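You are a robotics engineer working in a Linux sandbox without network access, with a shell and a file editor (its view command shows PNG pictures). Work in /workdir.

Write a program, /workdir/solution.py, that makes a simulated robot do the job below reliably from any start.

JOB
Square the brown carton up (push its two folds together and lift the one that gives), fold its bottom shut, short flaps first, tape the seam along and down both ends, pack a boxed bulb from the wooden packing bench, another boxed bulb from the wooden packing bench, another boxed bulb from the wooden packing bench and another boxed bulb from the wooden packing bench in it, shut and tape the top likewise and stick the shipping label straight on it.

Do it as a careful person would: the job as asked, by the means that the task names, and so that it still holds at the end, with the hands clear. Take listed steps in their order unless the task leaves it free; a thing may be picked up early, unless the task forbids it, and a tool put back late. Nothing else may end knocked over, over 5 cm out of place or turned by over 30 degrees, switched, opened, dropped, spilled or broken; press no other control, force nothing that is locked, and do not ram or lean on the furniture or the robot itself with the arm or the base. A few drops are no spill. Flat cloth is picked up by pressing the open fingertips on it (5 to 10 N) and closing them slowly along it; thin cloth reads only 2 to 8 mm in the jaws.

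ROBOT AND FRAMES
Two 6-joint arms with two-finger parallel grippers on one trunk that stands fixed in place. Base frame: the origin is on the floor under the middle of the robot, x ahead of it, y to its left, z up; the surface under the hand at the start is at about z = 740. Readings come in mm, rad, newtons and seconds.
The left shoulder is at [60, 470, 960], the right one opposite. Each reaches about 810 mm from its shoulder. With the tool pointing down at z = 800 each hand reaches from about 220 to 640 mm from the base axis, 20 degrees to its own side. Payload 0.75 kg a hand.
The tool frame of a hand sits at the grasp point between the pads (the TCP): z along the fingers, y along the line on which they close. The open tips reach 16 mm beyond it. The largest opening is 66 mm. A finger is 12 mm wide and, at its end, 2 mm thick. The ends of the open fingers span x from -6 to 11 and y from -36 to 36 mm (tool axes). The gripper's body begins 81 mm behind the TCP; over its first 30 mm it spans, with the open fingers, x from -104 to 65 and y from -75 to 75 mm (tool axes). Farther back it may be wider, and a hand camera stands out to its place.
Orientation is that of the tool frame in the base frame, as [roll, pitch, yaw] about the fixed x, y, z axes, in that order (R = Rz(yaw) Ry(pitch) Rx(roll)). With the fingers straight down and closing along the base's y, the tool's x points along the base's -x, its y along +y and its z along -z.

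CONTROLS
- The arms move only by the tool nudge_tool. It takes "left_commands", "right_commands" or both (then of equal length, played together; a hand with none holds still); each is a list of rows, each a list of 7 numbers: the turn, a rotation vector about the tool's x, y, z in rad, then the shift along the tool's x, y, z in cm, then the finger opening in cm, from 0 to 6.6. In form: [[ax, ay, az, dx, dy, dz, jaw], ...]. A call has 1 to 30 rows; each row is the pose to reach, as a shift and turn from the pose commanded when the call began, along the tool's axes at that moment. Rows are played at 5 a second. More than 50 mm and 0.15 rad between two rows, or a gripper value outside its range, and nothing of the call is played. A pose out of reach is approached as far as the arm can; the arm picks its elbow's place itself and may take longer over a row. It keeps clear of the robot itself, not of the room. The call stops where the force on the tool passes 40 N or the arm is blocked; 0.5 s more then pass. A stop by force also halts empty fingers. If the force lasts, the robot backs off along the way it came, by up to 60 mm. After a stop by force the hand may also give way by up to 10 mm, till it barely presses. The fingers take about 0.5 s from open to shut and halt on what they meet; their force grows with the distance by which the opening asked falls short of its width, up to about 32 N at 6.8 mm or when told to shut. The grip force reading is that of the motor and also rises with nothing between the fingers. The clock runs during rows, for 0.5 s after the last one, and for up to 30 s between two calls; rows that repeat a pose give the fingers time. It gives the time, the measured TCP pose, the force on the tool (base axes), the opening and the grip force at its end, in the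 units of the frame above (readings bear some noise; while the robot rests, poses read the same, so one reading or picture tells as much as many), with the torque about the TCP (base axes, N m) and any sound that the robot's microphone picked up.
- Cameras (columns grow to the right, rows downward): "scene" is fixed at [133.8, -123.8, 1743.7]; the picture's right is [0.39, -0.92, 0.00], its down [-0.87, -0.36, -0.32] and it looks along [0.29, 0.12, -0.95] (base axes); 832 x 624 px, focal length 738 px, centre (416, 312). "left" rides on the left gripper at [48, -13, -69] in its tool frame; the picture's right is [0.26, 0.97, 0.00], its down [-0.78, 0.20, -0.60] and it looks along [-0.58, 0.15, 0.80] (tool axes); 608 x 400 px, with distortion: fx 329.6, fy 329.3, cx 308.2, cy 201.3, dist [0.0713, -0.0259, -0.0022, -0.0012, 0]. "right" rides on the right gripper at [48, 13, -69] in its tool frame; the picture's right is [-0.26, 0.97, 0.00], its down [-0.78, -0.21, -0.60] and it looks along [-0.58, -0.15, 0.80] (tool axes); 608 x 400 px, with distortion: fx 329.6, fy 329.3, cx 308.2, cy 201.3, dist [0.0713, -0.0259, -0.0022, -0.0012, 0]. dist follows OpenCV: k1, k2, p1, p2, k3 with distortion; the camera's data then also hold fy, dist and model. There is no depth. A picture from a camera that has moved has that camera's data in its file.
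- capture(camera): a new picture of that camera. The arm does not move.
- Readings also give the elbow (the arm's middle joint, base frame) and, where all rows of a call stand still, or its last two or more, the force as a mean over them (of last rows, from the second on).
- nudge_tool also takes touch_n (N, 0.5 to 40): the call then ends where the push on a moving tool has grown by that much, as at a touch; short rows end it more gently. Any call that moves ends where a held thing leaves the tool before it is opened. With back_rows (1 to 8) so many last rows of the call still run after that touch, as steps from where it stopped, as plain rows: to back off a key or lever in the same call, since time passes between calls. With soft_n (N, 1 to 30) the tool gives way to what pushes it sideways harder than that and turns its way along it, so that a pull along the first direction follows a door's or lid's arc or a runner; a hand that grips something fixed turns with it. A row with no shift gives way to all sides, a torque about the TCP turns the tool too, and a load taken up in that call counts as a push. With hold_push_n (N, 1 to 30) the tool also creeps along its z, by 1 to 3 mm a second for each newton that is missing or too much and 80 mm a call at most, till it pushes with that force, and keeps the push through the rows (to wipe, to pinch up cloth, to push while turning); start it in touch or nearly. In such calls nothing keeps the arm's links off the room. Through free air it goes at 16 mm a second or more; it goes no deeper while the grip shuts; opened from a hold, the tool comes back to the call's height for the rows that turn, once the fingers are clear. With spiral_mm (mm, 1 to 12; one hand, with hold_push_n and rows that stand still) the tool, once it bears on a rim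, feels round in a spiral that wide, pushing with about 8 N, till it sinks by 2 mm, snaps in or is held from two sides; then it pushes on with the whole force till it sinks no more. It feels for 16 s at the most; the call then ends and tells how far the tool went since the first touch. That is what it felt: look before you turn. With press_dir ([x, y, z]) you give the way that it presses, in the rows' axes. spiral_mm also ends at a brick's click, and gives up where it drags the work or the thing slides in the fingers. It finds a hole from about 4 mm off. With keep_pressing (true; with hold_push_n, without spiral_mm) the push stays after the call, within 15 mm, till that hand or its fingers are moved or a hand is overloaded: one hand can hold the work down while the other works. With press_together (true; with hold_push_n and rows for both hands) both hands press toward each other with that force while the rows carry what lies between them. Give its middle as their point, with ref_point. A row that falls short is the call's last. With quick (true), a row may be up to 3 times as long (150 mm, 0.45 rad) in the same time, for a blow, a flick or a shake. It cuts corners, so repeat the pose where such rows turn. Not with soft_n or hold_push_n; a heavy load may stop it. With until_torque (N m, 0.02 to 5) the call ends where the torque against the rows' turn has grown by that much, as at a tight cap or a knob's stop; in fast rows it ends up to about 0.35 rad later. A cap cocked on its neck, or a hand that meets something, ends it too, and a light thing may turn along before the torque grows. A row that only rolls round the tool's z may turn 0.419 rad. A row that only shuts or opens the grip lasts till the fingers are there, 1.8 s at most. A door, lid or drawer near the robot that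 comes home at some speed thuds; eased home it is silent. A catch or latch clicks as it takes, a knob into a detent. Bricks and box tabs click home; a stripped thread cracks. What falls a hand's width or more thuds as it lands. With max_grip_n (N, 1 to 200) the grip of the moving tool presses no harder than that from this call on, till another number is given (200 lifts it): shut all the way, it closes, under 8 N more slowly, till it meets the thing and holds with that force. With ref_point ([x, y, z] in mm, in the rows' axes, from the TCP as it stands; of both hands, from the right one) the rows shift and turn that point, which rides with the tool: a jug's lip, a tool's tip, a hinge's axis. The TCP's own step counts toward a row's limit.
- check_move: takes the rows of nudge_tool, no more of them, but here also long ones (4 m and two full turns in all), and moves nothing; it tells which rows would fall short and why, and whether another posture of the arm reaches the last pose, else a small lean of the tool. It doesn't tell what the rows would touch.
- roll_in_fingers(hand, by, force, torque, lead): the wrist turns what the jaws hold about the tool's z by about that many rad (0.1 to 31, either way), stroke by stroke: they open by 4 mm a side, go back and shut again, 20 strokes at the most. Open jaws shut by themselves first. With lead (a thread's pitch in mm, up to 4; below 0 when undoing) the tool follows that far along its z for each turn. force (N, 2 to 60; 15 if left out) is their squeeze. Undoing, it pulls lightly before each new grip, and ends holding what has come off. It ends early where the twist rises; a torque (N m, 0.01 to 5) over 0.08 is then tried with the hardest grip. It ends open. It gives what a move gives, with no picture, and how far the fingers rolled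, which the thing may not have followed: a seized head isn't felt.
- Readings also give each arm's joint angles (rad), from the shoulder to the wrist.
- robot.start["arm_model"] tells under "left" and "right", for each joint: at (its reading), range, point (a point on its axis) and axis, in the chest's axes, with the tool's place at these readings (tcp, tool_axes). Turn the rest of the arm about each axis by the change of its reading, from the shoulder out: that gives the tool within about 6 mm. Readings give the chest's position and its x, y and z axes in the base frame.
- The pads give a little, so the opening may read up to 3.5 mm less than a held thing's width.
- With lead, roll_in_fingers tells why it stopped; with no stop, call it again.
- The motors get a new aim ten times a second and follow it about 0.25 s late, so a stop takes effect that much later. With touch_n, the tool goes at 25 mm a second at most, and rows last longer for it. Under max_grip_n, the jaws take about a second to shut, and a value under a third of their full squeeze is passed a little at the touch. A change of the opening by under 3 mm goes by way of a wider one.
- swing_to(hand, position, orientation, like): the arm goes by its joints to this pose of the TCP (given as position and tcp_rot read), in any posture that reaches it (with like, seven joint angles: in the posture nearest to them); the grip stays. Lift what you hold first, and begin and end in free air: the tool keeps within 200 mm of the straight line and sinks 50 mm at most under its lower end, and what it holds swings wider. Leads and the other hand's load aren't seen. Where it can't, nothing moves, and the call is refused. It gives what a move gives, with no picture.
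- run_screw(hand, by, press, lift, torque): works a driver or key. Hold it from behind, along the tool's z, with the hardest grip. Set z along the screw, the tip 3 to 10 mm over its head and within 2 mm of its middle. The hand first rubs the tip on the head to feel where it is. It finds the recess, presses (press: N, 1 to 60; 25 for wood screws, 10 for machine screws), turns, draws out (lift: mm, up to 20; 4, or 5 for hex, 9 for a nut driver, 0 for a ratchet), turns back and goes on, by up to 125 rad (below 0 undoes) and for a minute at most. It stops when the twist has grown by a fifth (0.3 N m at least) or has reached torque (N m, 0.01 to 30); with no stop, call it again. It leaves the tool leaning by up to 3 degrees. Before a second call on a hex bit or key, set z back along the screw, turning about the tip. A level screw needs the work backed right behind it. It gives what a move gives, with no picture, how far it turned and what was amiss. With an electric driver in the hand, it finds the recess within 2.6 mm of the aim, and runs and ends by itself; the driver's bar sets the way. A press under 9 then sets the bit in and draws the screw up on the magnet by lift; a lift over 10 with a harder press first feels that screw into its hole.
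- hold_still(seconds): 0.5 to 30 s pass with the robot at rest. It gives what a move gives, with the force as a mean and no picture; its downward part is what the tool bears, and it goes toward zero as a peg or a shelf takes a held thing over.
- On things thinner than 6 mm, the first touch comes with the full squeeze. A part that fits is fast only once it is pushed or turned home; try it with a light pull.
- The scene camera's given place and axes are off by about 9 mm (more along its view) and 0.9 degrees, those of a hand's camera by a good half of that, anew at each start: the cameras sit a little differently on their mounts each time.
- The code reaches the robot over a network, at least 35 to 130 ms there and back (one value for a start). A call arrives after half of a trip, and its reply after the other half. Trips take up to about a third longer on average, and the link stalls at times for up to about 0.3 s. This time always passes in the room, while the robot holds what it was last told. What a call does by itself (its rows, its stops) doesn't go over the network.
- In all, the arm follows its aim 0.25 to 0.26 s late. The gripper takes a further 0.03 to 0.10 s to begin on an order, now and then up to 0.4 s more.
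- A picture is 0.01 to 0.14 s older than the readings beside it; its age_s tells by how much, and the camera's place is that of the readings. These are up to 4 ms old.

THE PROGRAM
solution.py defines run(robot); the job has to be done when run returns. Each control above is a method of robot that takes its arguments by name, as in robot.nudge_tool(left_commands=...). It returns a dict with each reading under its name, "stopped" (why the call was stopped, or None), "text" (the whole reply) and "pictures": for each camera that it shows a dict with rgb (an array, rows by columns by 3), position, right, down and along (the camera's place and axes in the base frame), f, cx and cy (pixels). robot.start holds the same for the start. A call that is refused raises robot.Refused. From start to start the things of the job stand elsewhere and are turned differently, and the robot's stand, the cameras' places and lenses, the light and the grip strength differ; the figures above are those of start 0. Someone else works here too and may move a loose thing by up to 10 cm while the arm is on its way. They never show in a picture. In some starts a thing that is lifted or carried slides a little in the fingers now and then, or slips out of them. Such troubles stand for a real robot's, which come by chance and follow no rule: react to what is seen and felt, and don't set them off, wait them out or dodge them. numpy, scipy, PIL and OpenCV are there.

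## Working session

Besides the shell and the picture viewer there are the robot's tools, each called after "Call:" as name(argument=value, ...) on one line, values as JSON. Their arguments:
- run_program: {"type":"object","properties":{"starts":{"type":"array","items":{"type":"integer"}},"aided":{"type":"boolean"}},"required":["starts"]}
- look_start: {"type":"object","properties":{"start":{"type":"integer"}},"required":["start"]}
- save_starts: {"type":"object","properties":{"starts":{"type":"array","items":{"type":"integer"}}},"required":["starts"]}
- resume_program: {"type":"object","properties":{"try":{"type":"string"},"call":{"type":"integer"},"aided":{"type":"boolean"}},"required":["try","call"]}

Start 0 reads:
time: 0.0
left_position: [376.3, 179.2, 973.7]
left_tcp_rot: [3.131, -0.012, 3.14]
left_ft_force: [0.4, 0.0, 0.0]
left_moment: [0.0, -0.02, 0.0]
left_opening: 66.0
left_gripper_force: 0.0
left_joint angles: [0.744, 0.276, 0.0, 1.494, 0.002, 1.389, 0.74]
left_elbow: [162.0, 376.1, 1232.1]
right_position: [373.5, -185.2, 1002.5]
right_tcp_rot: [-3.131, -0.011, -3.136]
right_ft_force: [0.0, -0.3, -0.4]
right_moment: [0.02, -0.01, -0.03]
right_opening: 66.0
right_gripper_force: 0.1
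right_joint angles: [0.737, 0.237, 0.0, 1.452, 0.0, 1.468, 0.731]
right_elbow: [155.0, -384.1, 1237.9]
chest position: [-0.0, 0.0, 960.0]
chest axes: [[1.0, 0.0004, 0.0], [-0.0004, 1.0, 0.0], [0.0, 0.0, 1.0]]
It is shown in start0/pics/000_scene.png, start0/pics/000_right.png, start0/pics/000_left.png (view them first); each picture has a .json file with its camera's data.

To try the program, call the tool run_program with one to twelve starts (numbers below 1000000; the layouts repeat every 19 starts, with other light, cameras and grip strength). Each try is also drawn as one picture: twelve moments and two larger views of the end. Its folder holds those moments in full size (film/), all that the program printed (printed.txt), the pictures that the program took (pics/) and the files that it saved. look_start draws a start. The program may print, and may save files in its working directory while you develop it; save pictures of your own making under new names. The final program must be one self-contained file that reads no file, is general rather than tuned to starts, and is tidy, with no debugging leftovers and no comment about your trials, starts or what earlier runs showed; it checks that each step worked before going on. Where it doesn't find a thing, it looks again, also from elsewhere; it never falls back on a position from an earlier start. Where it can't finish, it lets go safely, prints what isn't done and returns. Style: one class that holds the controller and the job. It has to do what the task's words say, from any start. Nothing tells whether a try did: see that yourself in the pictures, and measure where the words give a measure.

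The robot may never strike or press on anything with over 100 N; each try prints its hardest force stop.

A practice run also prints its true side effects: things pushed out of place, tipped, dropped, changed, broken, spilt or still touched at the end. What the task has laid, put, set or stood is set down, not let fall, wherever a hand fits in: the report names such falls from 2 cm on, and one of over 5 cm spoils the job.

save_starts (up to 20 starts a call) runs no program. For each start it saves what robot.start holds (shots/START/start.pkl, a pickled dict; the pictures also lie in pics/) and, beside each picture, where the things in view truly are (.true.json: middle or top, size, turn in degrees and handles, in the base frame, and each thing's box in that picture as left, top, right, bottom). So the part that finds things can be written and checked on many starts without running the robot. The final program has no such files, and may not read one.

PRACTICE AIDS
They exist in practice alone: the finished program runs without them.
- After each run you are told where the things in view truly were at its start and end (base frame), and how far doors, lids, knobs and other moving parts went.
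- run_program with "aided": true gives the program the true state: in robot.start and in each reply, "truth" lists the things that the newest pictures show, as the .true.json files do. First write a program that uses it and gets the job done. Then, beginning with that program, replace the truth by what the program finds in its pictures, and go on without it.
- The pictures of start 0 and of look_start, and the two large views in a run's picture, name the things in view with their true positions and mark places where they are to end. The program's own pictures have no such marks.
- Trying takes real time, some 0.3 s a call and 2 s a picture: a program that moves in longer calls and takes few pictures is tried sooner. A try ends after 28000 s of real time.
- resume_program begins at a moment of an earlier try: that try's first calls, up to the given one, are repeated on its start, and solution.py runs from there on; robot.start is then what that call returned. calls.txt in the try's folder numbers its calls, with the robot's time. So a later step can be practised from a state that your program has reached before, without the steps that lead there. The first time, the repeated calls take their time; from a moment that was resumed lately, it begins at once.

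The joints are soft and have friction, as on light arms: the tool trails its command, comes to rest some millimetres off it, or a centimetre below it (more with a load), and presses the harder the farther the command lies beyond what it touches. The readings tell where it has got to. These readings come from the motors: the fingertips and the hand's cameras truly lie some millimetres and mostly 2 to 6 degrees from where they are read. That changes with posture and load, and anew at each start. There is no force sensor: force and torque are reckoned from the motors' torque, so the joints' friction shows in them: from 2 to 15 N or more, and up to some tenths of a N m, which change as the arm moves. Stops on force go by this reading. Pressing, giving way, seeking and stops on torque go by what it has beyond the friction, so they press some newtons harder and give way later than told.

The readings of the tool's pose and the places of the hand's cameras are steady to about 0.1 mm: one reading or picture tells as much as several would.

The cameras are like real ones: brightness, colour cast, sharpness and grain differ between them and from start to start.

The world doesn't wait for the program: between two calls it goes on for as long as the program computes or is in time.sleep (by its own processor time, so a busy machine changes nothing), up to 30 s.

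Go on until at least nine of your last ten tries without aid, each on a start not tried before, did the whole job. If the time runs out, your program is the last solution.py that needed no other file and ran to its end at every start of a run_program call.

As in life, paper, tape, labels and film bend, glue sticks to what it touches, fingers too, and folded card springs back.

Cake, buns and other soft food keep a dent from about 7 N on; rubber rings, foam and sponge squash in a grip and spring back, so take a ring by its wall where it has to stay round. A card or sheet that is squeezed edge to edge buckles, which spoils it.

```bash
cd /workdir; ls -laR . | head -60; cat start0/pics/*.json; nproc; free -g; python3 -c "import cv2, scipy, numpy; print(cv2.__version__, scipy.__version__, numpy.__version__)"
```

```text
.:
total 16
drwxr-xr-x  4 agent agent 4096 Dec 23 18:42 .
drwxr-xr-x 22 root  root  4096 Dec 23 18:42 ..
drwxr-xr-x  2 agent agent 4096 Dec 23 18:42 pics
drwxr-xr-x  3 agent agent 4096 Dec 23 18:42 start0

./pics:
total 8
drwxr-xr-x 2 agent agent 4096 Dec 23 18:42 .
drwxr-xr-x 4 agent agent 4096 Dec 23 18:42 ..

./start0:
total 12
drwxr-xr-x 3 agent agent 4096 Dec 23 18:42 .
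drwxr-xr-x 4 agent agent 4096 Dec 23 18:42 ..
drwxr-xr-x 2 agent agent 4096 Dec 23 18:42 pics

./start0/pics:
total 1352
drwxr-xr-x 2 agent agent   4096 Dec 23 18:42 .
drwxr-xr-x 3 agent agent   4096 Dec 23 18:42 ..
-rw-r--r-- 1 agent agent    276 Jan  1  1970 000_left.json
-rw-r--r-- 1 agent agent 289424 Jan  1  1970 000_left.png
-rw-r--r-- 1 agent agent    278 Jan  1  1970 000_right.json
-rw-r--r-- 1 agent agent 289726 Jan  1  1970 000_right.png
-rw-r--r-- 1 agent agent    196 Jan  1  1970 000_scene.json
-rw-r--r-- 1 agent agent 779078 Jan  1  1970 000_scene.png
{"position": [328.7, 165.7, 1043.8], "right": [-0.2528, 0.9674, 0.0136], "down": [0.7837, 0.1965, 0.5893], "along": [0.5674, 0.1598, -0.8078], "f": 329.6, "cx": 308.2, "cy": 201.3, "fy": 329.3, "dist": [0.0713, -0.0259, -0.0022, -0.0012, 0], "model": "radial", "age_s": 0.027}{"position": [325.9, -172.2, 1072.2], "right": [0.2523, 0.9676, -0.0121], "down": [0.783, -0.1967, 0.5901], "along": [0.5686, -0.1583, -0.8072], "f": 329.6, "cx": 308.2, "cy": 201.3, "fy": 329.3, "dist": [0.0713, -0.0259, -0.0022, -0.0012, 0], "model": "radial", "age_s": 0.029}{"position": [133.8, -123.8, 1743.7], "right": [0.3852, -0.9228, 0.0], "down": [-0.8745, -0.365, -0.3195], "along": [0.2948, 0.1231, -0.9476], "f": 738.3, "cx": 416.0, "cy": 312.0, "age_s": 0.014}2
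               total        used        free      shared  buff/cache   available
Mem:               3           0           3           0           0           3
Swap:              0           0           0
4.12.0 1.16.1 2.3.5
```

View /workdir/start0/pics/000_scene.png

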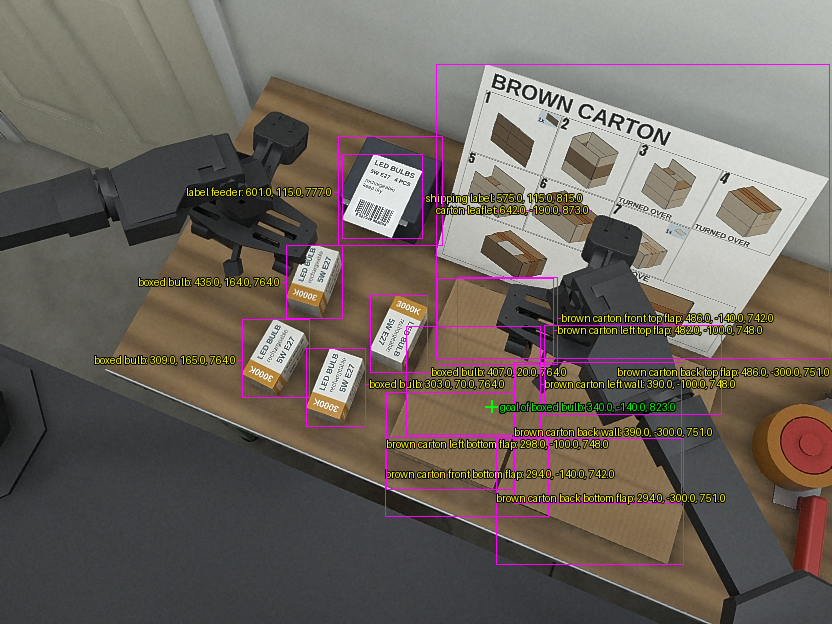

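View /workdir/start0/pics/000_right.png

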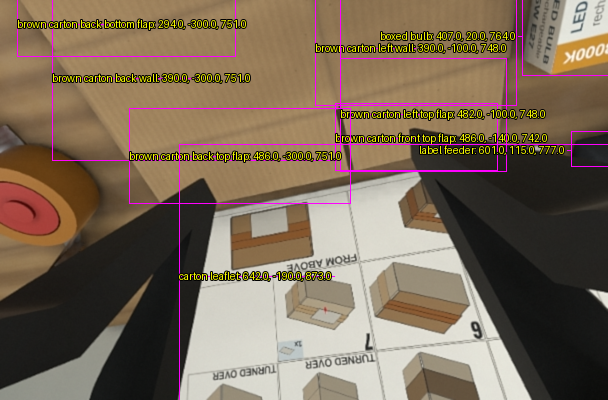

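View /workdir/start0/pics/000_left.png

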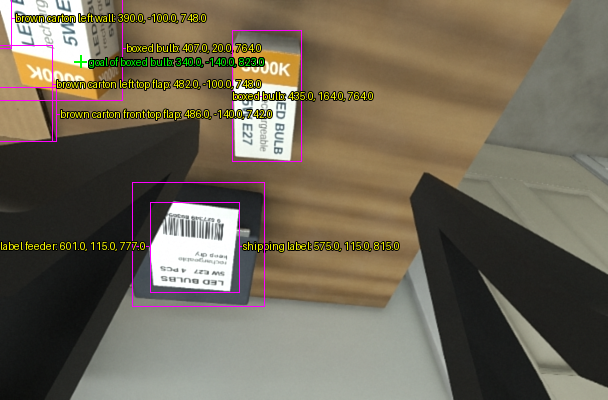

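Call:
save_starts(starts=[0,1,2,3,4,5,6,7,8,9,10,11,12,13,14,15,16,17,18])

```text
shots/0: start.pkl, pics/000_scene.true.json, pics/000_right.true.json, pics/000_left.true.json
shots/1: start.pkl, pics/000_scene.true.json, pics/000_right.true.json, pics/000_left.true.json
shots/2: start.pkl, pics/000_scene.true.json, pics/000_right.true.json, pics/000_left.true.json
shots/3: start.pkl, pics/000_scene.true.json, pics/000_right.true.json, pics/000_left.true.json
shots/4: start.pkl, pics/000_scene.true.json, pics/000_right.true.json, pics/000_left.true.json
shots/5: start.pkl, pics/000_scene.true.json, pics/000_right.true.json, pics/000_left.true.json
shots/6: start.pkl, pics/000_scene.true.json, pics/000_right.true.json, pics/000_left.true.json
shots/7: start.pkl, pics/000_scene.true.json, pics/000_right.true.json, pics/000_left.true.json
shots/8: start.pkl, pics/000_scene.true.json, pics/000_right.true.json, pics/000_left.true.json
shots/9: start.pkl, pics/000_scene.true.json, pics/000_right.true.json, pics/000_left.true.json
shots/10: start.pkl, pics/000_scene.true.json, pics/000_right.true.json, pics/000_left.true.json
shots/11: start.pkl, pics/000_scene.true.json, pics/000_right.true.json, pics/000_left.true.json
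shots/12: start.pkl, pics/000_scene.true.json, pics/000_right.true.json, pics/000_left.true.json
shots/13: start.pkl, pics/000_scene.true.json, pics/000_right.true.json, pics/000_left.true.json
shots/14: start.pkl, pics/000_scene.true.json, pics/000_right.true.json, pics/000_left.true.json
shots/15: start.pkl, pics/000_scene.true.json, pics/000_right.true.json, pics/000_left.true.json
shots/16: start.pkl, pics/000_scene.true.json, pics/000_right.true.json, pics/000_left.true.json
shots/17: start.pkl, pics/000_scene.true.json, pics/000_right.true.json, pics/000_left.true.json
shots/18: start.pkl, pics/000_scene.true.json, pics/000_right.true.json, pics/000_left.true.json
```

```bash
cd /workdir; ls shots/0 shots/0/pics; cat shots/0/pics/000_scene.true.json; echo; python3 -c "
import pickle
s=pickle.load(open('shots/0/start.pkl','rb'))
for k,v in s.items():
    if k!='pictures': print(k,':',v)
print({k:(v if k!='rgb' else v.shape) for k,v in s['pictures']['left'].items()})
"
```

```text
shots/0:
pics
start.pkl

shots/0/pics:
000_left.json
000_left.png
000_left.true.json
000_right.json
000_right.png
000_right.true.json
000_scene.json
000_scene.png
000_scene.true.json
{"time_s": 0.0, "things": [{"name": "boxed bulb", "centre": [303.0, 70.0, 764.0], "size": [88.0, 48.0, 48.0], "yaw": 3.0, "tilt": 0, "foot_top_z": [740.0, 788.0], "box": [306, 348, 365, 426]}, {"name": "brown carton inside", "top": [340.0, -140.0, 823.0], "size": [228.0, 148.0], "yaw": -90.0}, {"name": "boxed bulb", "centre": [407.0, 20.0, 764.0], "size": [88.0, 48.0, 48.0], "yaw": 178.0, "tilt": 0, "foot_top_z": [740.0, 788.0], "box": [370, 295, 427, 372]}, {"name": "boxed bulb", "centre": [435.0, 164.0, 764.0], "size": [88.0, 48.0, 48.0], "yaw": 5.0, "tilt": 0, "foot_top_z": [740.0, 788.0], "box": [286, 245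, 342, 318]}, {"name": "boxed bulb", "centre": [309.0, 165.0, 764.0], "size": [88.0, 48.0, 48.0], "yaw": -4.0, "tilt": 0, "foot_top_z": [740.0, 788.0], "box": [242, 319, 309, 397]}, {"name": "shipping label", "centre": [575.0, 115.0, 815.0], "size": [76.0, 114.0, 0.0], "yaw": -90.0, "tilt": 0, "foot_top_z": [814.0, 816.0], "box": [342, 154, 422, 238]}, {"name": "brown carton left wall", "centre": [390.0, -100.0, 748.0], "moves": "turns", "axis": [-1.0, 0.0, 0.0], "pivot": [390.0, -180.0, 749.0], "now": 2.0, "shut_open": [90.0, 0.0], "box": [406, 326, 540, 434]}, {"name": "brown carton back wall", "centre": [390.0, -300.0, 751.0], "moves": "turns", "axis": [-1.0, 0.0, 0.0], "pivot": [390.0, -420.0, 749.0], "now": 178.0, "shut_open": [90.0, 0.0], "box": [514, 362, 681, 503]}, {"name": "brown carton front bottom flap", "centre": [294.0, -140.0, 742.0], "handles": [[261.0, -101.0, 742.0]], "moves": "turns", "axis": [0.0, 1.0, 0.0], "pivot": [334.0, -140.0, 742.0], "now": 0.0, "shut_open": [90.0, 0.0], "box": [385, 437, 548, 516]}, {"name": "brown carton left bottom flap", "centre": [298.0, -100.0, 748.0], "handles": [[265.0, -125.0, 749.0]], "moves": "turns", "axis": [0.0, -1.0, 0.03], "pivot": [338.0, -100.0, 748.0], "now": 0.0, "shut_open": [90.0, 0.0], "box": [386, 392, 513, 489]}, {"name": "brown carton front top flap", "centre": [486.0, -140.0, 742.0], "handles": [[519.0, -140.0, 742.0]], "moves": "turns", "axis": [0.0, -1.0, 0.0], "pivot": [446.0, -140.0, 742.0], "now": 0.0, "shut_open": [90.0, 0.0], "box": [457, 277, 557, 364]}, {"name": "brown carton back bottom flap", "centre": [294.0, -300.0, 751.0], "handles": [[262.0, -339.0, 751.0]], "moves": "turns", "axis": [0.0, -1.0, 0.0], "pivot": [334.0, -300.0, 751.0], "now": 0.0, "shut_open": [90.0, 0.0], "box": [496, 438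, 683, 564]}, {"name": "brown carton left top flap", "centre": [482.0, -100.0, 748.0], "handles": [[515.0, -100.0, 748.0]], "moves": "turns", "axis": [0.0, 1.0, -0.03], "pivot": [442.0, -100.0, 748.0], "now": 0.0, "shut_open": [90.0, 0.0], "box": [437, 278, 553, 364]}, {"name": "brown carton back top flap", "centre": [486.0, -300.0, 751.0], "handles": [[519.0, -300.0, 751.0]], "moves": "turns", "axis": [0.0, 1.0, 0.0], "pivot": [446.0, -300.0, 751.0], "now": 0.0, "shut_open": [90.0, 0.0], "box": [544, 325, 721, 414]}, {"name": "label feeder", "centre": [601.0, 115.0, 777.0], "size": [120.0, 118.0, 75.0], "yaw": -90.0, "tilt": 0, "foot_top_z": [740.0, 815.0], "box": [338, 136, 442, 245]}, {"name": "carton leaflet", "centre": [642.0, -190.0, 873.0], "size": [420.0, 193.0, 265.0], "yaw": -90.0, "tilt": 0, "foot_top_z": [740.0, 1005.0], "box": [436, 64, 829, 358]}]}
stopped : None
text : time: 0.0
left_position: [376.3, 179.2, 973.7]
left_tcp_rot: [3.131, -0.012, 3.14]
left_ft_force: [0.4, 0.0, 0.0]
left_moment: [0.0, -0.02, 0.0]
left_opening: 66.0
left_gripper_force: 0.0
left_joint angles: [0.744, 0.276, 0.0, 1.494, 0.002, 1.389, 0.74]
left_elbow: [162.0, 376.1, 1232.1]
right_position: [373.5, -185.2, 1002.5]
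right_tcp_rot: [-3.131, -0.011, -3.136]
right_ft_force: [0.0, -0.3, -0.4]
right_moment: [0.02, -0.01, -0.03]
right_opening: 66.0
right_gripper_force: 0.1
right_joint angles: [0.737, 0.237, 0.0, 1.452, 0.0, 1.468, 0.731]
right_elbow: [155.0, -384.1, 1237.9]
chest position: [-0.0, 0.0, 960.0]
chest axes: [[1.0, 0.0004, 0.0], [-0.0004, 1.0, 0.0], [0.0, 0.0, 1.0]]
time : 0.0
left_position : [376.3, 179.2, 973.7]
left_tcp_rot : [3.131, -0.012, 3.14]
left_ft_force : [0.4, 0.0, 0.0]
left_moment : [0.0, -0.02, 0.0]
left_opening : 66.0
left_gripper_force : 0.0
left_joint angles : [0.744, 0.276, 0.0, 1.494, 0.002, 1.389, 0.74]
left_elbow : [162.0, 376.1, 1232.1]
right_position : [373.5, -185.2, 1002.5]
right_tcp_rot : [-3.131, -0.011, -3.136]
right_ft_force : [0.0, -0.3, -0.4]
right_moment : [0.02, -0.01, -0.03]
right_opening : 66.0
right_gripper_force : 0.1
right_joint angles : [0.737, 0.237, 0.0, 1.452, 0.0, 1.468, 0.731]
right_elbow : [155.0, -384.1, 1237.9]
chest position : [-0.0, 0.0, 960.0]
chest axes : [[1.0, 0.0004, 0.0], [-0.0004, 1.0, 0.0], [0.0, 0.0, 1.0]]
arm_model : {'left': {'at': [0.74334, 0.27576, 0.0, 1.4933, 0.00122, 1.38928, 0.73932], 'range': [[-3.05433, 3.05433], [-1.81514, 1.22173], [0.0, 0.0], [0.03491, 3.10669], [-3.05433, 3.05433], [-1.8326, 2.19911], [-3.05433, 3.05433]], 'point': [[60.0, 470.0, -48.1], [60.0, 470.0, 0.0], [60.0, 470.0, 0.0], [162.3, 375.9, 272.4], [306.7, 243.2, 233.0], [378.9, 176.9, 213.3], [377.5, 178.0, 108.6]], 'axis': [[0.0, 0.0, -1.0], [0.6767, 0.7362, 0.0], [0.0, 0.0, 0.0], [0.6767, 0.7362, 0.0], [-0.7218, 0.6635, 0.1971], [0.6765, 0.7364, -0.0013], [0.0133, -0.0105, 0.9999]], 'slides': [False, False, False, False, False, False, False], 'tcp': [376.3, 179.0, 13.6], 'tool_axes': [[-0.9999, 0.0028, 0.0125], [0.003, 0.9999, 0.0105],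 [-0.0125, 0.0105, -0.9999]]}, 'right': {'at': [0.73705, 0.23771, 0.0, 1.45142, 0.0007, 1.46817, 0.73199], 'range': [[-3.05433, 3.05433], [-1.81514, 1.22173], [0.0, 0.0], [0.03491, 3.10669], [-3.05433, 3.05433], [-1.8326, 2.19911], [-3.05433, 3.05433]], 'point': [[60.0, -470.0, -48.0], [60.0, -470.0, 0.0], [60.0, -470.0, 0.0], [155.2, -383.6, 277.5], [302.2, -250.1, 253.9], [375.7, -183.4, 242.1], [374.5, -184.4, 137.4]], 'axis': [[0.0, 0.0, 1.0], [-0.6721, 0.7404, 0.0], [0.0, 0.0, 0.0], [-0.6721, 0.7404, 0.0], [0.7353, 0.6674, -0.1181], [-0.6721, 0.7405, 0.0007], [-0.0121, -0.01, -0.9999]], 'slides': [False, False, False, False, False, False, False], 'tcp': [373.4, -185.4, 42.4], 'tool_axes': [[-0.9999, -0.0041, 0.0113], [-0.0042, 0.9999, -0.01], [-0.0113, -0.01, -0.9999]]}}
{'position': array([ 328.7,  165.7, 1043.8]), 'right': array([-0.2528,  0.9674,  0.0136]), 'down': array([0.7837, 0.1965, 0.5893]), 'along': array([ 0.5674,  0.1598, -0.8078]), 'f': 329.6, 'cx': 308.2, 'cy': 201.3, 'fy': 329.3, 'dist': array([ 0.0713, -0.0259, -0.0022, -0.0012,  0.    ]), 'model': 'radial', 'age_s': 0.027, 'rgb': (400, 608, 3)}
```

```bash
cd /workdir; python3 -c "
from PIL import Image
import numpy as np
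ims=[Image.open(f'shots/{i}/pics/000_scene.png').convert('RGB') for i in range(19)]
for k in range(4):
    W=Image.new('RGB',(3*640,2*480))
    for j,im in enumerate(ims[k*6:k*6+6]):
        W.paste(im.resize((640,480)),((j%3)*640,(j//3)*480))
    W.save(f'/tmp/m{k}.png')
"
```

```text
(no output)
```

View /tmp/m0.png

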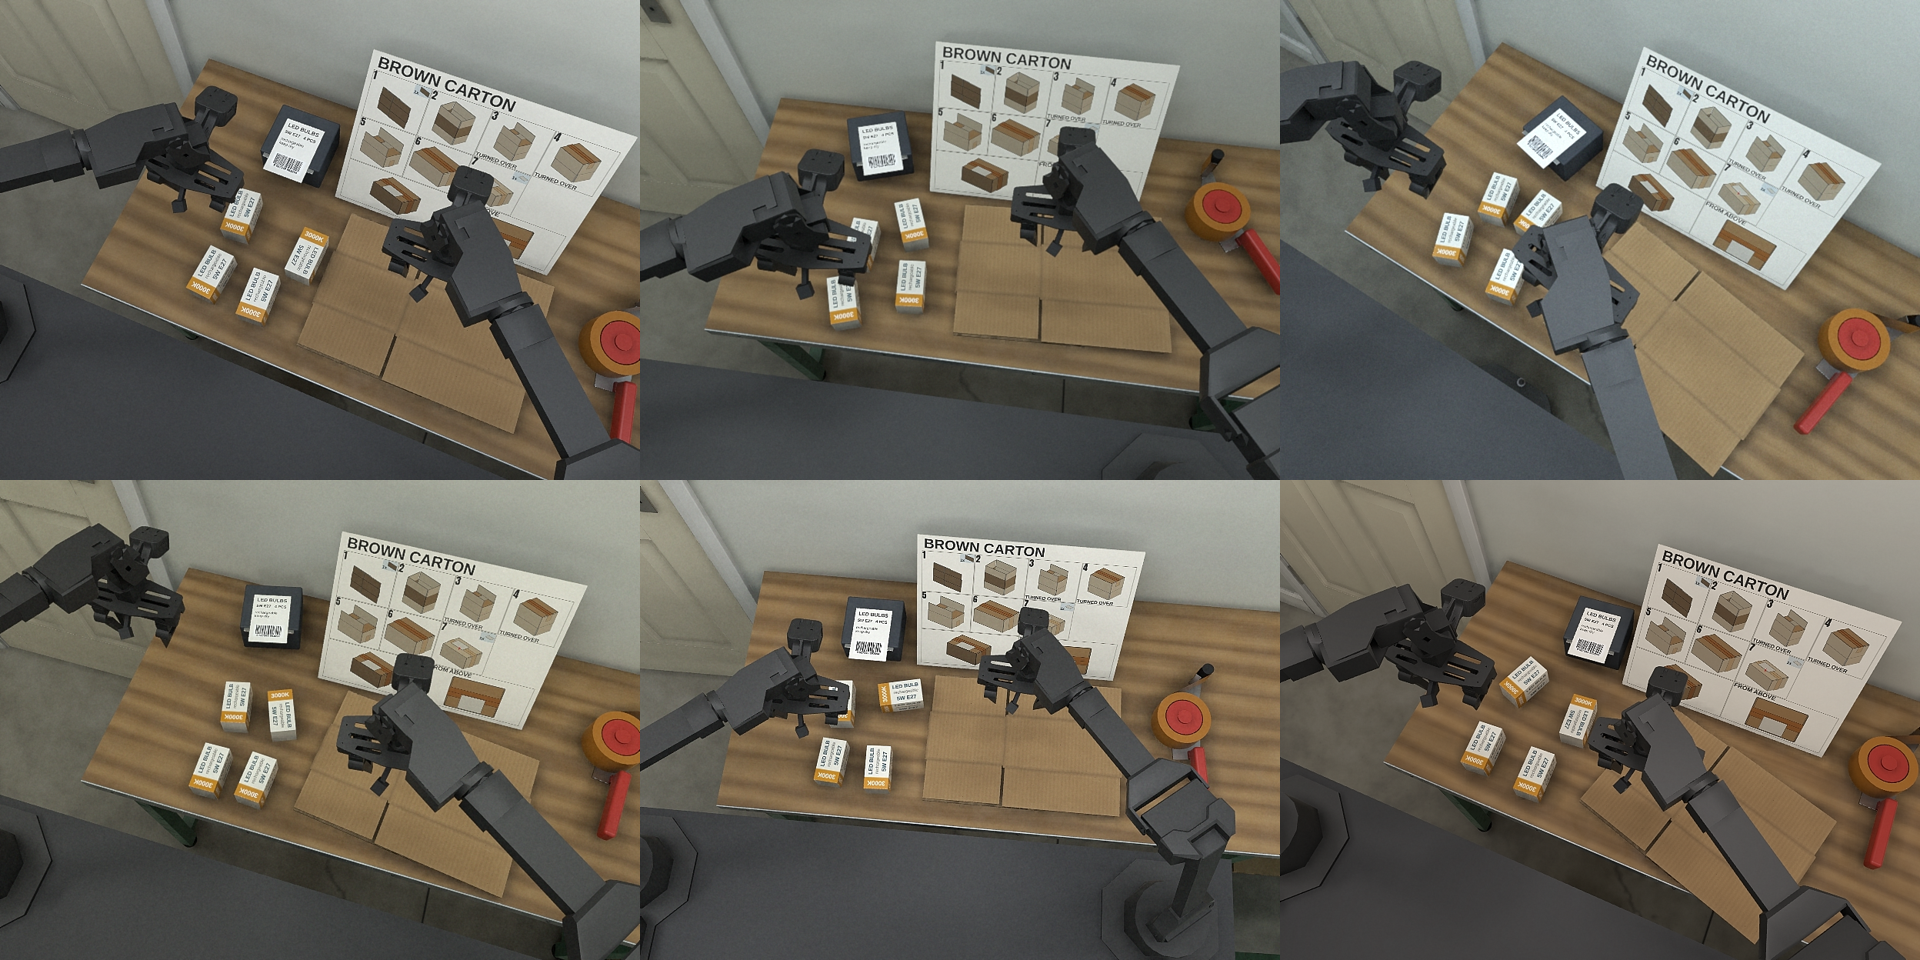

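View /tmp/m1.png

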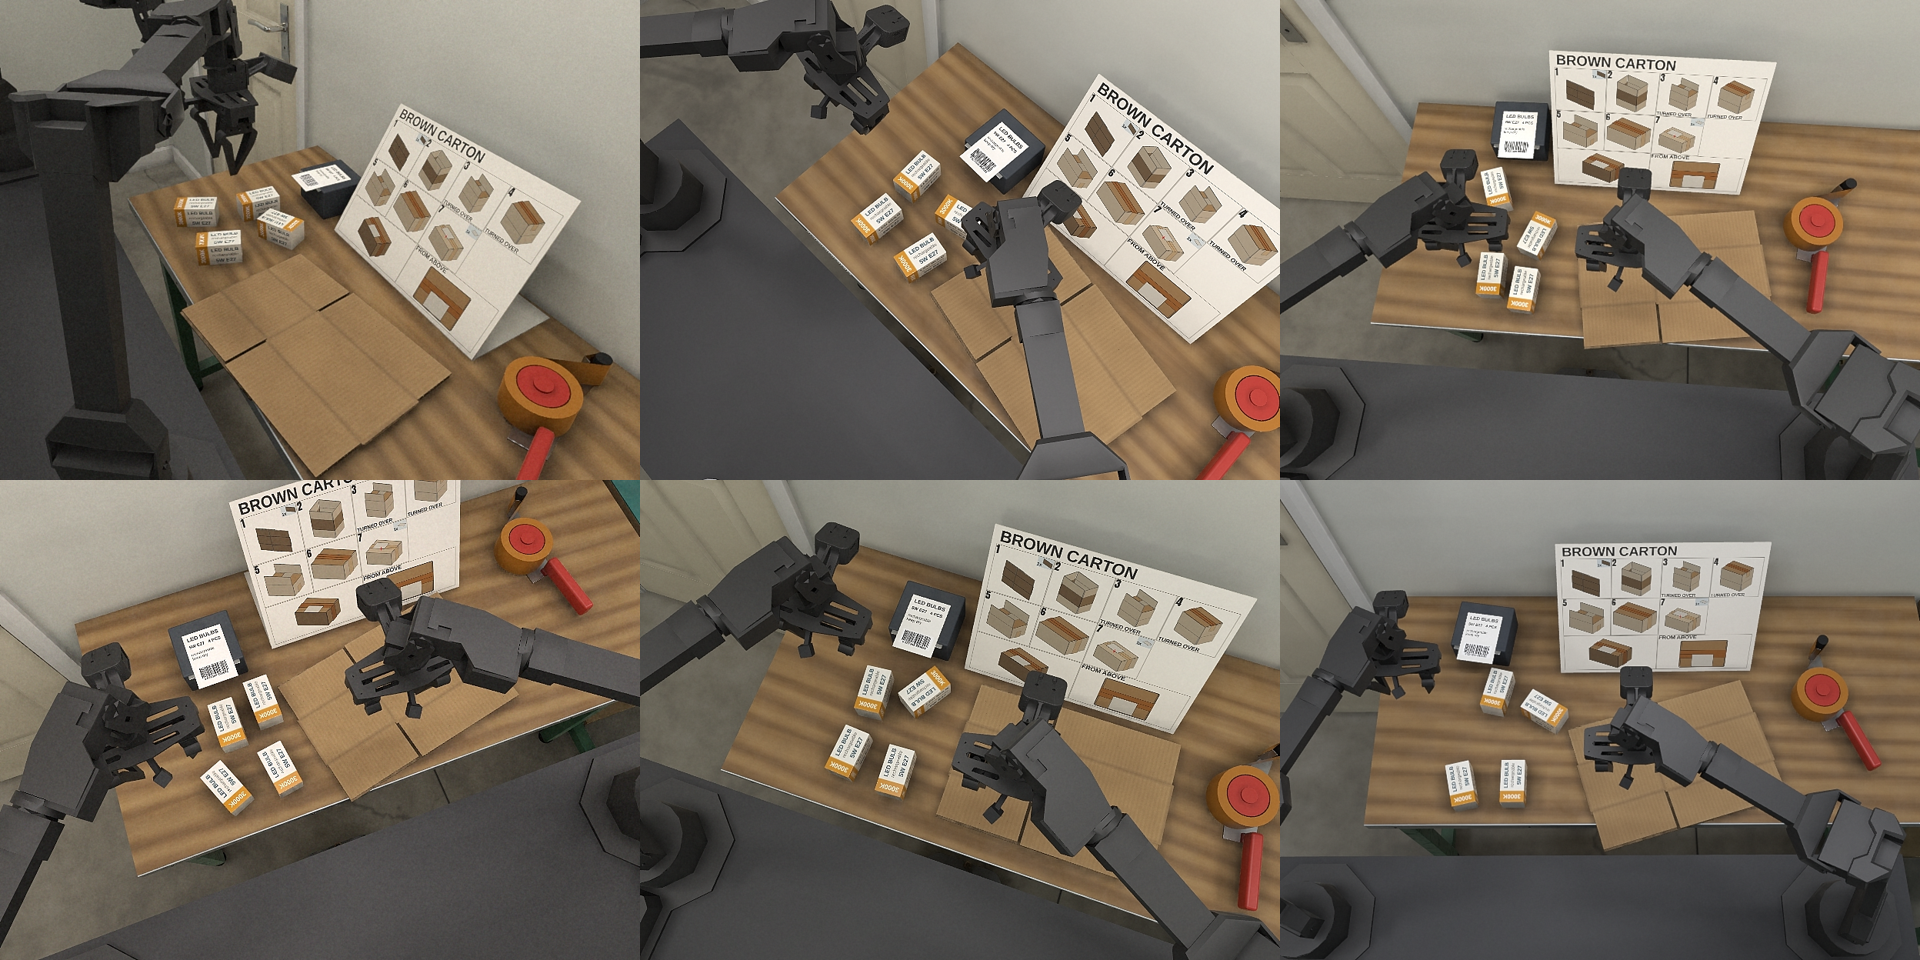

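```bash
cd /workdir; python3 -c "
import json,pickle
for i in range(19):
    T={}
    for c in ['scene','left','right']:
        for t in json.load(open(f'shots/{i}/pics/000_{c}.true.json'))['things']:
            T[(t['name'],str(t.get('centre',t.get('top'))))]=t
    s=pickle.load(open(f'shots/{i}/start.pkl','rb'))
    print('---',i, s['chest position'],s['chest axes'][0], s['pictures']['scene']['position'], s['pictures']['scene']['along'], s['pictures']['scene']['f'])
    out=[]
    for (n,_),t in sorted(T.items()):
        if 'flap' in n: continue
        n=n.replace('brown carton ','')
        out.append(f\"{n}:{[int(x) for x in t.get('centre',t.get('top'))]} {t.get('yaw','')} {t.get('pivot','')}\" + (str(t.get('size')) if n in('inside',) or 'tape' in n else ''))
    print('; '.join(out))
"
```

```text
--- 0 [-0.0, 0.0, 960.0] [1.0, 0.0004, 0.0] [ 133.8 -123.8 1743.7] [ 0.2948  0.1231 -0.9476] 738.3
boxed bulb:[303, 70, 764] 3.0 ; boxed bulb:[309, 165, 764] -4.0 ; boxed bulb:[407, 20, 764] 178.0 ; boxed bulb:[435, 164, 764] 5.0 ; back wall:[390, -300, 751]  [390.0, -420.0, 749.0]; inside:[340, -140, 823] -90.0 [228.0, 148.0]; left wall:[390, -100, 748]  [390.0, -180.0, 749.0]; carton leaflet:[642, -190, 873] -90.0 ; label feeder:[601, 115, 777] -90.0 ; shipping label:[575, 115, 815] -90.0 
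--- 1 [0.0, -0.1, 960.0] [1.0, 0.0, 0.0] [  47.9 -159.4 1718.5] [ 0.4156  0.0464 -0.9083] 699.9
boxed bulb:[332, 89, 764] 18.0 ; boxed bulb:[377, -29, 764] 5.0 ; boxed bulb:[450, 80, 764] -3.0 ; boxed bulb:[504, -9, 764] 21.0 ; brown carton:[443, -229, 742] -88.0 ; back wall:[449, -388, 751]  [453.0, -508.0, 749.0]; inside:[394, -230, 823] -88.0 [228.0, 148.0]; left wall:[442, -188, 748]  [445.0, -268.0, 749.0]; carton leaflet:[692, -240, 873] -90.0 ; shipping label:[641, 73, 815] -73.0 
--- 2 [0.1, 0.0, 959.9] [1.0, 0.0004, 0.0] [ 169.4 -277.6 1744.2] [ 0.3108  0.1886 -0.9316] 714.4
boxed bulb:[340, 5, 764] 12.0 ; boxed bulb:[347, 136, 764] 22.0 ; boxed bulb:[461, 110, 764] 14.0 ; boxed bulb:[470, 24, 764] -4.0 ; brown carton:[418, -231, 742] -100.0 ; back wall:[389, -389, 751]  [368.0, -507.0, 749.0]; inside:[369, -222, 823] -100.0 [228.0, 148.0]; left wall:[425, -192, 748]  [411.0, -271.0, 749.0]; label feeder:[634, 73, 777] -104.0 ; shipping label:[609, 80, 815] -104.0 
--- 3 [-0.0, -0.2, 960.1] [1.0, 0.0004, 0.0] [  78.1  -82.3 1712.2] [ 0.418   0.1154 -0.9011] 690.0
boxed bulb:[336, 201, 764] 1.0 ; boxed bulb:[343, 114, 764] -3.0 ; boxed bulb:[476, 201, 764] 13.0 ; boxed bulb:[484, 110, 764] -158.0 ; brown carton:[435, -98, 742] -97.0 ; back wall:[415, -256, 751]  [400.0, -375.0, 749.0]; inside:[386, -91, 823] -97.0 [228.0, 148.0]; left wall:[441, -58, 748]  [430.0, -137.0, 749.0]; label feeder:[688, 197, 777] -77.0 ; shipping label:[662, 191, 815] -77.0 
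--- 4 [0.1, -0.0, 959.9] [1.0, 0.0004, 0.0] [   4.1 -110.6 2047.3] [ 0.3016  0.0245 -0.9531] 857.2
boxed bulb:[303, 70, 764] 3.0 ; boxed bulb:[309, 165, 764] -4.0 ; boxed bulb:[435, 164, 764] 5.0 ; boxed bulb:[464, 43, 764] -77.0 ; brown carton:[390, -140, 742] -90.0 ; back wall:[390, -300, 751]  [390.0, -420.0, 749.0]; inside:[340, -140, 823] -90.0 [228.0, 148.0]; left wall:[390, -100, 748]  [390.0, -180.0, 749.0]; carton leaflet:[642, -190, 873] -90.0 ; shipping label:[575, 115, 815] -90.0 
--- 5 [0.2, -0.0, 960.0] [1.0, 0.0004, 0.0] [  95.2  -95.2 1751.4] [ 0.3565  0.1539 -0.9215] 710.9
boxed bulb:[342, 146, 764] 3.0 ; boxed bulb:[351, 260, 764] 4.0 ; boxed bulb:[476, 115, 764] -175.0 ; boxed bulb:[512, 252, 764] -21.0 ; brown carton:[429, -100, 742] -107.0 ; back wall:[383, -253, 751]  [348.0, -368.0, 749.0]; inside:[382, -85, 823] -107.0 [228.0, 148.0]; left wall:[441, -61, 748]  [418.0, -138.0, 749.0]; carton leaflet:[692, -140, 873] -90.0 ; shipping label:[642, 151, 815] -85.0 
--- 6 [0.1, -0.0, 959.9] [1.0, 0.0004, 0.0] [  76.1 -786.6 1411.1] [ 0.4244  0.6648 -0.6148] 664.7
boxed bulb:[355, 16, 764] -24.0 ; boxed bulb:[365, 162, 764] -30.0 ; boxed bulb:[493, 8, 764] 116.0 ; boxed bulb:[496, 120, 764] -8.0 ; brown carton:[376, -199, 742] -84.0 ; back wall:[393, -358, 751]  [406.0, -477.0, 749.0]; inside:[327, -204, 823] -84.0 [228.0, 148.0]; left wall:[372, -159, 748]  [380.0, -239.0, 749.0]; right wall:[397, -398, 745]  [389.0, -318.0, 743.0]; shipping label:[635, 73, 815] -95.0 
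--- 7 [-0.1, 0.1, 960.1] [1.0, 0.0, 0.0] [ 146.5 -206.8 1740.9] [ 0.2369  0.2295 -0.9441] 713.8
boxed bulb:[315, 192, 764] -4.0 ; boxed bulb:[317, 74, 764] -12.0 ; boxed bulb:[428, 75, 764] -78.0 ; boxed bulb:[434, 202, 764] 3.0 ; brown carton:[390, -126, 742] -103.0 ; back wall:[355, -282, 751]  [329.0, -400.0, 749.0]; inside:[342, -116, 823] -103.0 [228.0, 148.0]; left wall:[399, -87, 748]  [382.0, -165.0, 749.0]; carton leaflet:[647, -188, 873] -90.0 ; shipping label:[562, 112, 815] -93.0 
--- 8 [0.1, -0.1, 960.1] [1.0, 0.0, 0.0] [ 164.1  -59.  1719.2] [ 0.3015  0.0191 -0.9533] 608.5
boxed bulb:[342, 121, 764] -4.0 ; boxed bulb:[369, 192, 764] 1.0 ; boxed bulb:[462, 106, 764] 159.0 ; boxed bulb:[562, 208, 764] 19.0 ; brown carton:[385, -109, 742] -82.0 ; back wall:[407, -268, 751]  [424.0, -386.0, 749.0]; inside:[336, -116, 823] -82.0 [228.0, 148.0]; left wall:[379, -69, 748]  [390.0, -149.0, 749.0]; carton leaflet:[694, -125, 873] -90.0 ; shipping label:[678, 167, 815] -89.0 
--- 9 [0.1, 0.0, 960.0] [1.0, 0.0004, 0.0] [ 136.7   86.  1695.1] [ 0.2841 -0.1034 -0.9532] 670.6
boxed bulb:[347, 188, 764] 23.0 ; boxed bulb:[347, 85, 764] 9.0 ; boxed bulb:[463, 151, 764] 1.0 ; boxed bulb:[484, 74, 764] 2.0 ; brown carton:[405, -106, 742] -78.0 ; back wall:[439, -262, 751]  [464.0, -379.0, 749.0]; inside:[357, -116, 823] -78.0 [228.0, 148.0]; left wall:[397, -66, 748]  [414.0, -145.0, 749.0]; label feeder:[615, 141, 777] -89.0 ; shipping label:[589, 141, 815] -89.0 
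--- 10 [-0.1, 0.1, 960.0] [1.0, 0.0, 0.0] [ 153.4   -8.2 1748.4] [ 0.2635  0.0927 -0.9602] 711.5
boxed bulb:[303, 170, 764] 3.0 ; boxed bulb:[309, 265, 764] -4.0 ; boxed bulb:[435, 264, 764] 5.0 ; boxed bulb:[467, 173, 764] 148.0 ; brown carton:[390, -40, 742] -90.0 ; back wall:[390, -200, 751]  [390.0, -320.0, 749.0]; inside:[340, -40, 823] -90.0 [228.0, 148.0]; left wall:[390, 0, 748]  [390.0, -80.0, 749.0]; label feeder:[601, 215, 777] -90.0 ; shipping label:[575, 215, 815] -90.0 
--- 11 [0.1, 0.1, 960.0] [1.0, 0.0, 0.0] [ -42.4  -35.4 2078.9] [ 0.3565  0.002  -0.9343] 857.2
boxed bulb:[330, 241, 764] 13.0 ; boxed bulb:[335, 136, 764] 0.0 ; boxed bulb:[494, 77, 764] 58.0 ; boxed bulb:[540, 179, 764] -13.0 ; brown carton:[364, -122, 742] -74.0 ; back wall:[409, -276, 751]  [443.0, -391.0, 749.0]; inside:[316, -136, 823] -74.0 [228.0, 148.0]; left wall:[353, -84, 748]  [375.0, -161.0, 749.0]; label feeder:[671, 212, 777] -98.0 ; shipping label:[645, 216, 815] -98.0 
--- 12 [-0.1, -0.2, 960.0] [1.0, 0.0, 0.0] [ 184.2   -1.8 1735.3] [ 0.2141 -0.0247 -0.9765] 655.1
boxed bulb:[364, 146, 764] -30.0 ; boxed bulb:[382, 34, 764] -2.0 ; boxed bulb:[488, 128, 764] 17.0 ; boxed bulb:[532, 24, 764] -5.0 ; brown carton:[361, -160, 742] -74.0 ; back wall:[406, -313, 751]  [439.0, -429.0, 749.0]; inside:[313, -174, 823] -74.0 [228.0, 148.0]; left wall:[349, -121, 748]  [372.0, -198.0, 749.0]; label feeder:[655, 134, 777] -91.0 ; shipping label:[629, 134, 815] -91.0 
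--- 13 [0.0, -0.0, 960.0] [1.0, 0.0, 0.0] [ 148.7   -8.  1782.2] [ 0.2634  0.0019 -0.9647] 701.9
boxed bulb:[337, 257, 764] -4.0 ; boxed bulb:[340, 120, 764] 18.0 ; boxed bulb:[496, 71, 764] 21.0 ; boxed bulb:[521, 216, 764] 13.0 ; brown carton:[390, -117, 742] -80.0 ; back wall:[418, -275, 751]  [439.0, -393.0, 749.0]; inside:[341, -126, 823] -80.0 [228.0, 148.0]; left wall:[383, -78, 748]  [397.0, -157.0, 749.0]; carton leaflet:[692, -153, 873] -92.0 ; shipping label:[631, 168, 815] -97.0 
--- 14 [-0.1, -0.1, 960.0] [1.0, 0.0004, 0.0] [-1.4000e+00 -3.0090e+02  2.0282e+03] [ 0.3393  0.2709 -0.9008] 857.2
boxed bulb:[353, 120, 764] 3.0 ; boxed bulb:[359, 215, 764] -4.0 ; boxed bulb:[485, 214, 764] 5.0 ; boxed bulb:[536, 111, 764] -102.0 ; brown carton:[440, -90, 742] -90.0 ; back wall:[440, -250, 751]  [440.0, -370.0, 749.0]; inside:[390, -90, 823] -90.0 [228.0, 148.0]; left wall:[440, -50, 748]  [440.0, -130.0, 749.0]; label feeder:[651, 165, 777] -90.0 ; shipping label:[625, 165, 815] -90.0 
--- 15 [0.1, 0.1, 959.8] [1.0, 0.0, 0.0] [-113.5 -149.8 2004.6] [ 0.4169  0.0623 -0.9068] 857.2
boxed bulb:[303, 70, 764] 3.0 ; boxed bulb:[309, 165, 764] -4.0 ; boxed bulb:[435, 164, 764] 5.0 ; boxed bulb:[450, 67, 764] -64.0 ; brown carton:[390, -140, 742] -90.0 ; back wall:[390, -300, 751]  [390.0, -420.0, 749.0]; inside:[340, -140, 823] -90.0 [228.0, 148.0]; left wall:[390, -100, 748]  [390.0, -180.0, 749.0]; label feeder:[601, 115, 777] -90.0 ; shipping label:[575, 115, 815] -90.0 
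--- 16 [0.0, 0.1, 959.9] [1.0, 0.0, 0.0] [   27.  -1046.4  1696.7] [ 0.2787  0.7047 -0.6525] 857.2
boxed bulb:[339, 10, 764] -18.0 ; boxed bulb:[362, 162, 764] 22.0 ; boxed bulb:[468, 17, 764] 167.0 ; boxed bulb:[497, 162, 764] 4.0 ; brown carton:[416, -228, 742] -80.0 ; inside:[367, -237, 823] -80.0 [228.0, 148.0]; left wall:[409, -189, 748]  [422.0, -268.0, 749.0]; label feeder:[655, 109, 777] -67.0 ; shipping label:[631, 99, 815] -67.0 
--- 17 [-0.0, 0.0, 959.9] [1.0, 0.0, 0.0] [ 195.3 -409.2 1715.8] [ 0.1548  0.335  -0.9294] 669.3
boxed bulb:[337, 81, 764] -7.0 ; boxed bulb:[339, 158, 764] -6.0 ; boxed bulb:[469, 205, 764] -20.0 ; boxed bulb:[477, 20, 764] -82.0 ; brown carton:[402, -194, 742] -99.0 ; back wall:[377, -352, 751]  [359.0, -471.0, 749.0]; inside:[353, -186, 823] -99.0 [228.0, 148.0]; left wall:[409, -155, 748]  [396.0, -234.0, 749.0]; shipping label:[607, 145, 815] -65.0 
--- 18 [0.1, -0.2, 960.0] [1.0, 0.0004, 0.0] [ 127.5 -126.8 1737. ] [ 0.305   0.1295 -0.9435] 739.7
boxed bulb:[303, 70, 764] 3.0 ; boxed bulb:[309, 165, 764] -4.0 ; boxed bulb:[435, 164, 764] 5.0 ; boxed bulb:[455, 55, 764] 78.0 ; brown carton:[390, -140, 742] -90.0 ; back wall:[390, -300, 751]  [390.0, -420.0, 749.0]; inside:[340, -140, 823] -90.0 [228.0, 148.0]; left wall:[390, -100, 748]  [390.0, -180.0, 749.0]; label feeder:[601, 115, 777] -90.0 ; shipping label:[575, 115, 815] -90.0 
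```

View /tmp/m2.png

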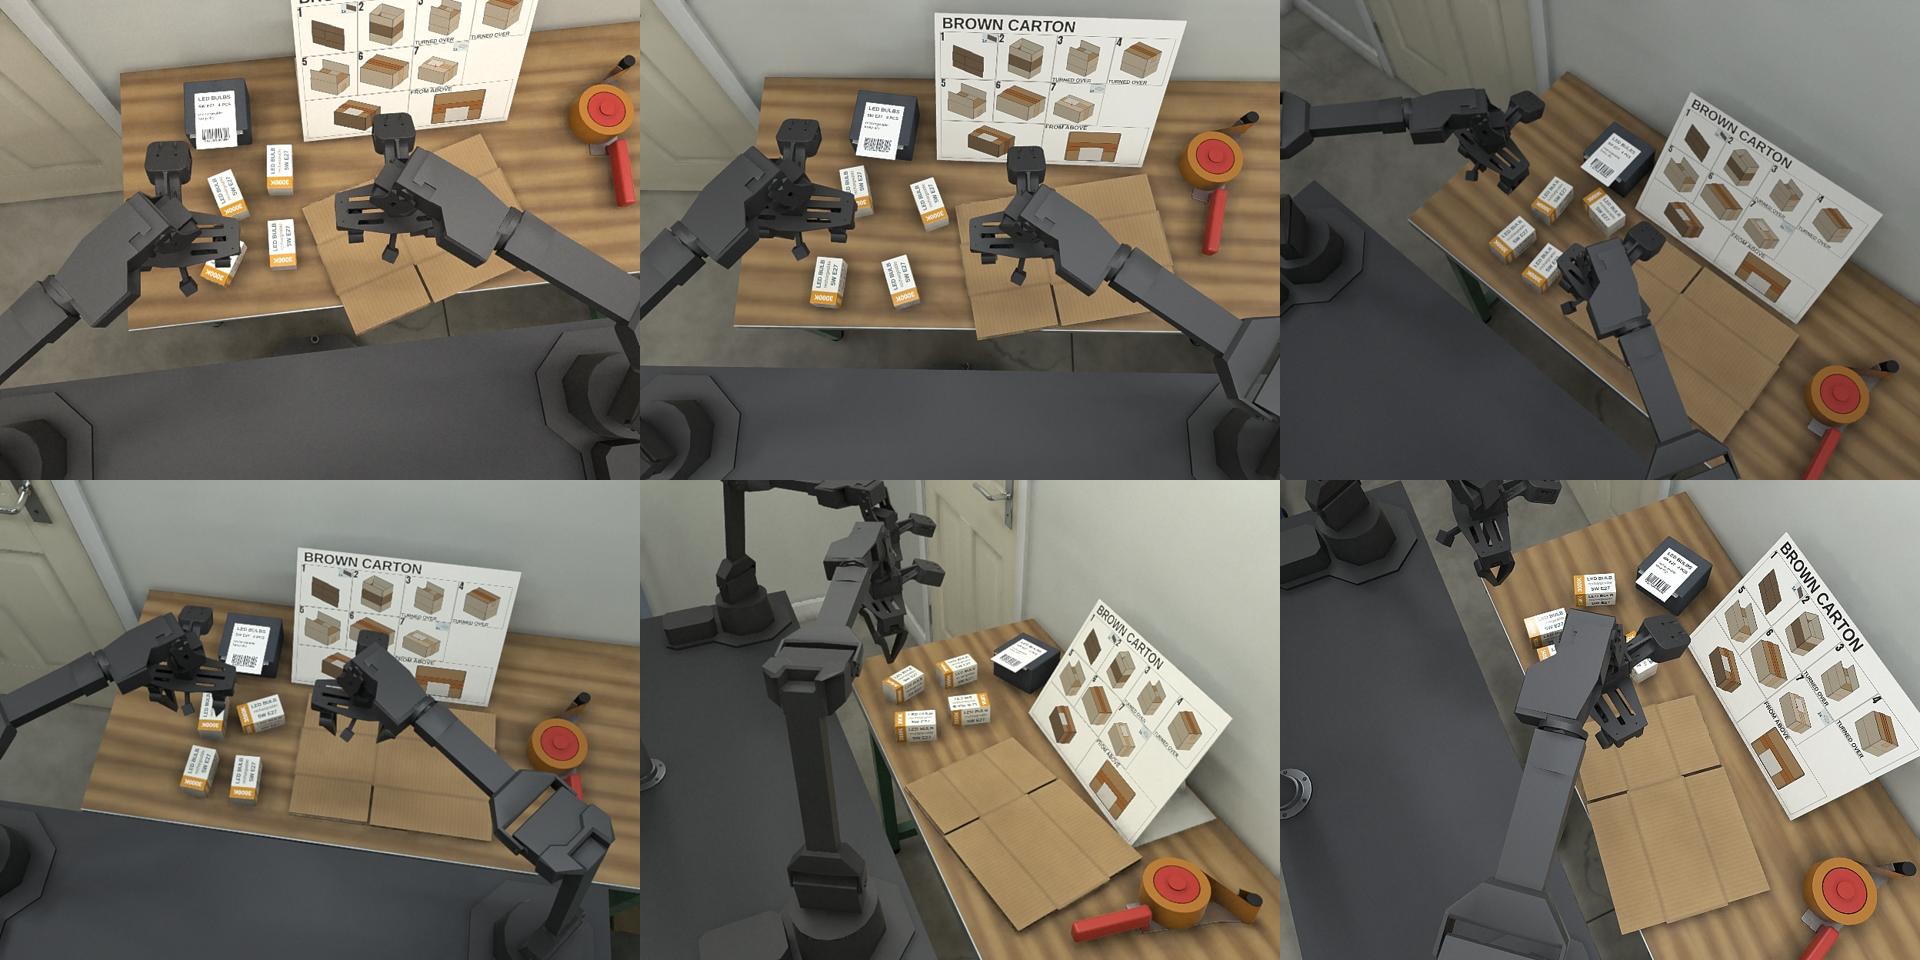

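Call:
look_start(start=16)

```text
time: 0.0
left_position: [329.5, 126.8, 1048.8]
left_tcp_rot: [3.13, -0.01, 3.138]
left_ft_force: [-0.6, -0.7, -0.1]
left_moment: [-0.02, -0.03, -0.04]
left_opening: 66.1
left_gripper_force: 0.0
left_joint angles: [0.906, 0.281, 0.0, 1.234, 0.0, 1.644, 0.901]
left_elbow: [147.0, 359.8, 1232.0]
right_position: [262.1, -120.8, 1077.3]
right_tcp_rot: [-3.127, -0.009, -3.138]
right_ft_force: [-0.1, -0.6, -1.0]
right_moment: [-0.04, 0.02, -0.01]
right_opening: 66.1
right_gripper_force: 0.1
right_joint angles: [1.045, 0.166, 0.0, 1.302, 0.002, 1.689, 1.04]
right_elbow: [114.0, -377.0, 1246.0]
chest position: [0.0, 0.1, 959.9]
chest axes: [[1.0, 0.0, 0.0], [0.0, 1.0, 0.0], [0.0, 0.0, 1.0]]
pictures: runs/002_start16/pics/000_scene.png, runs/002_start16/pics/000_right.png, runs/002_start16/pics/000_left.png
```

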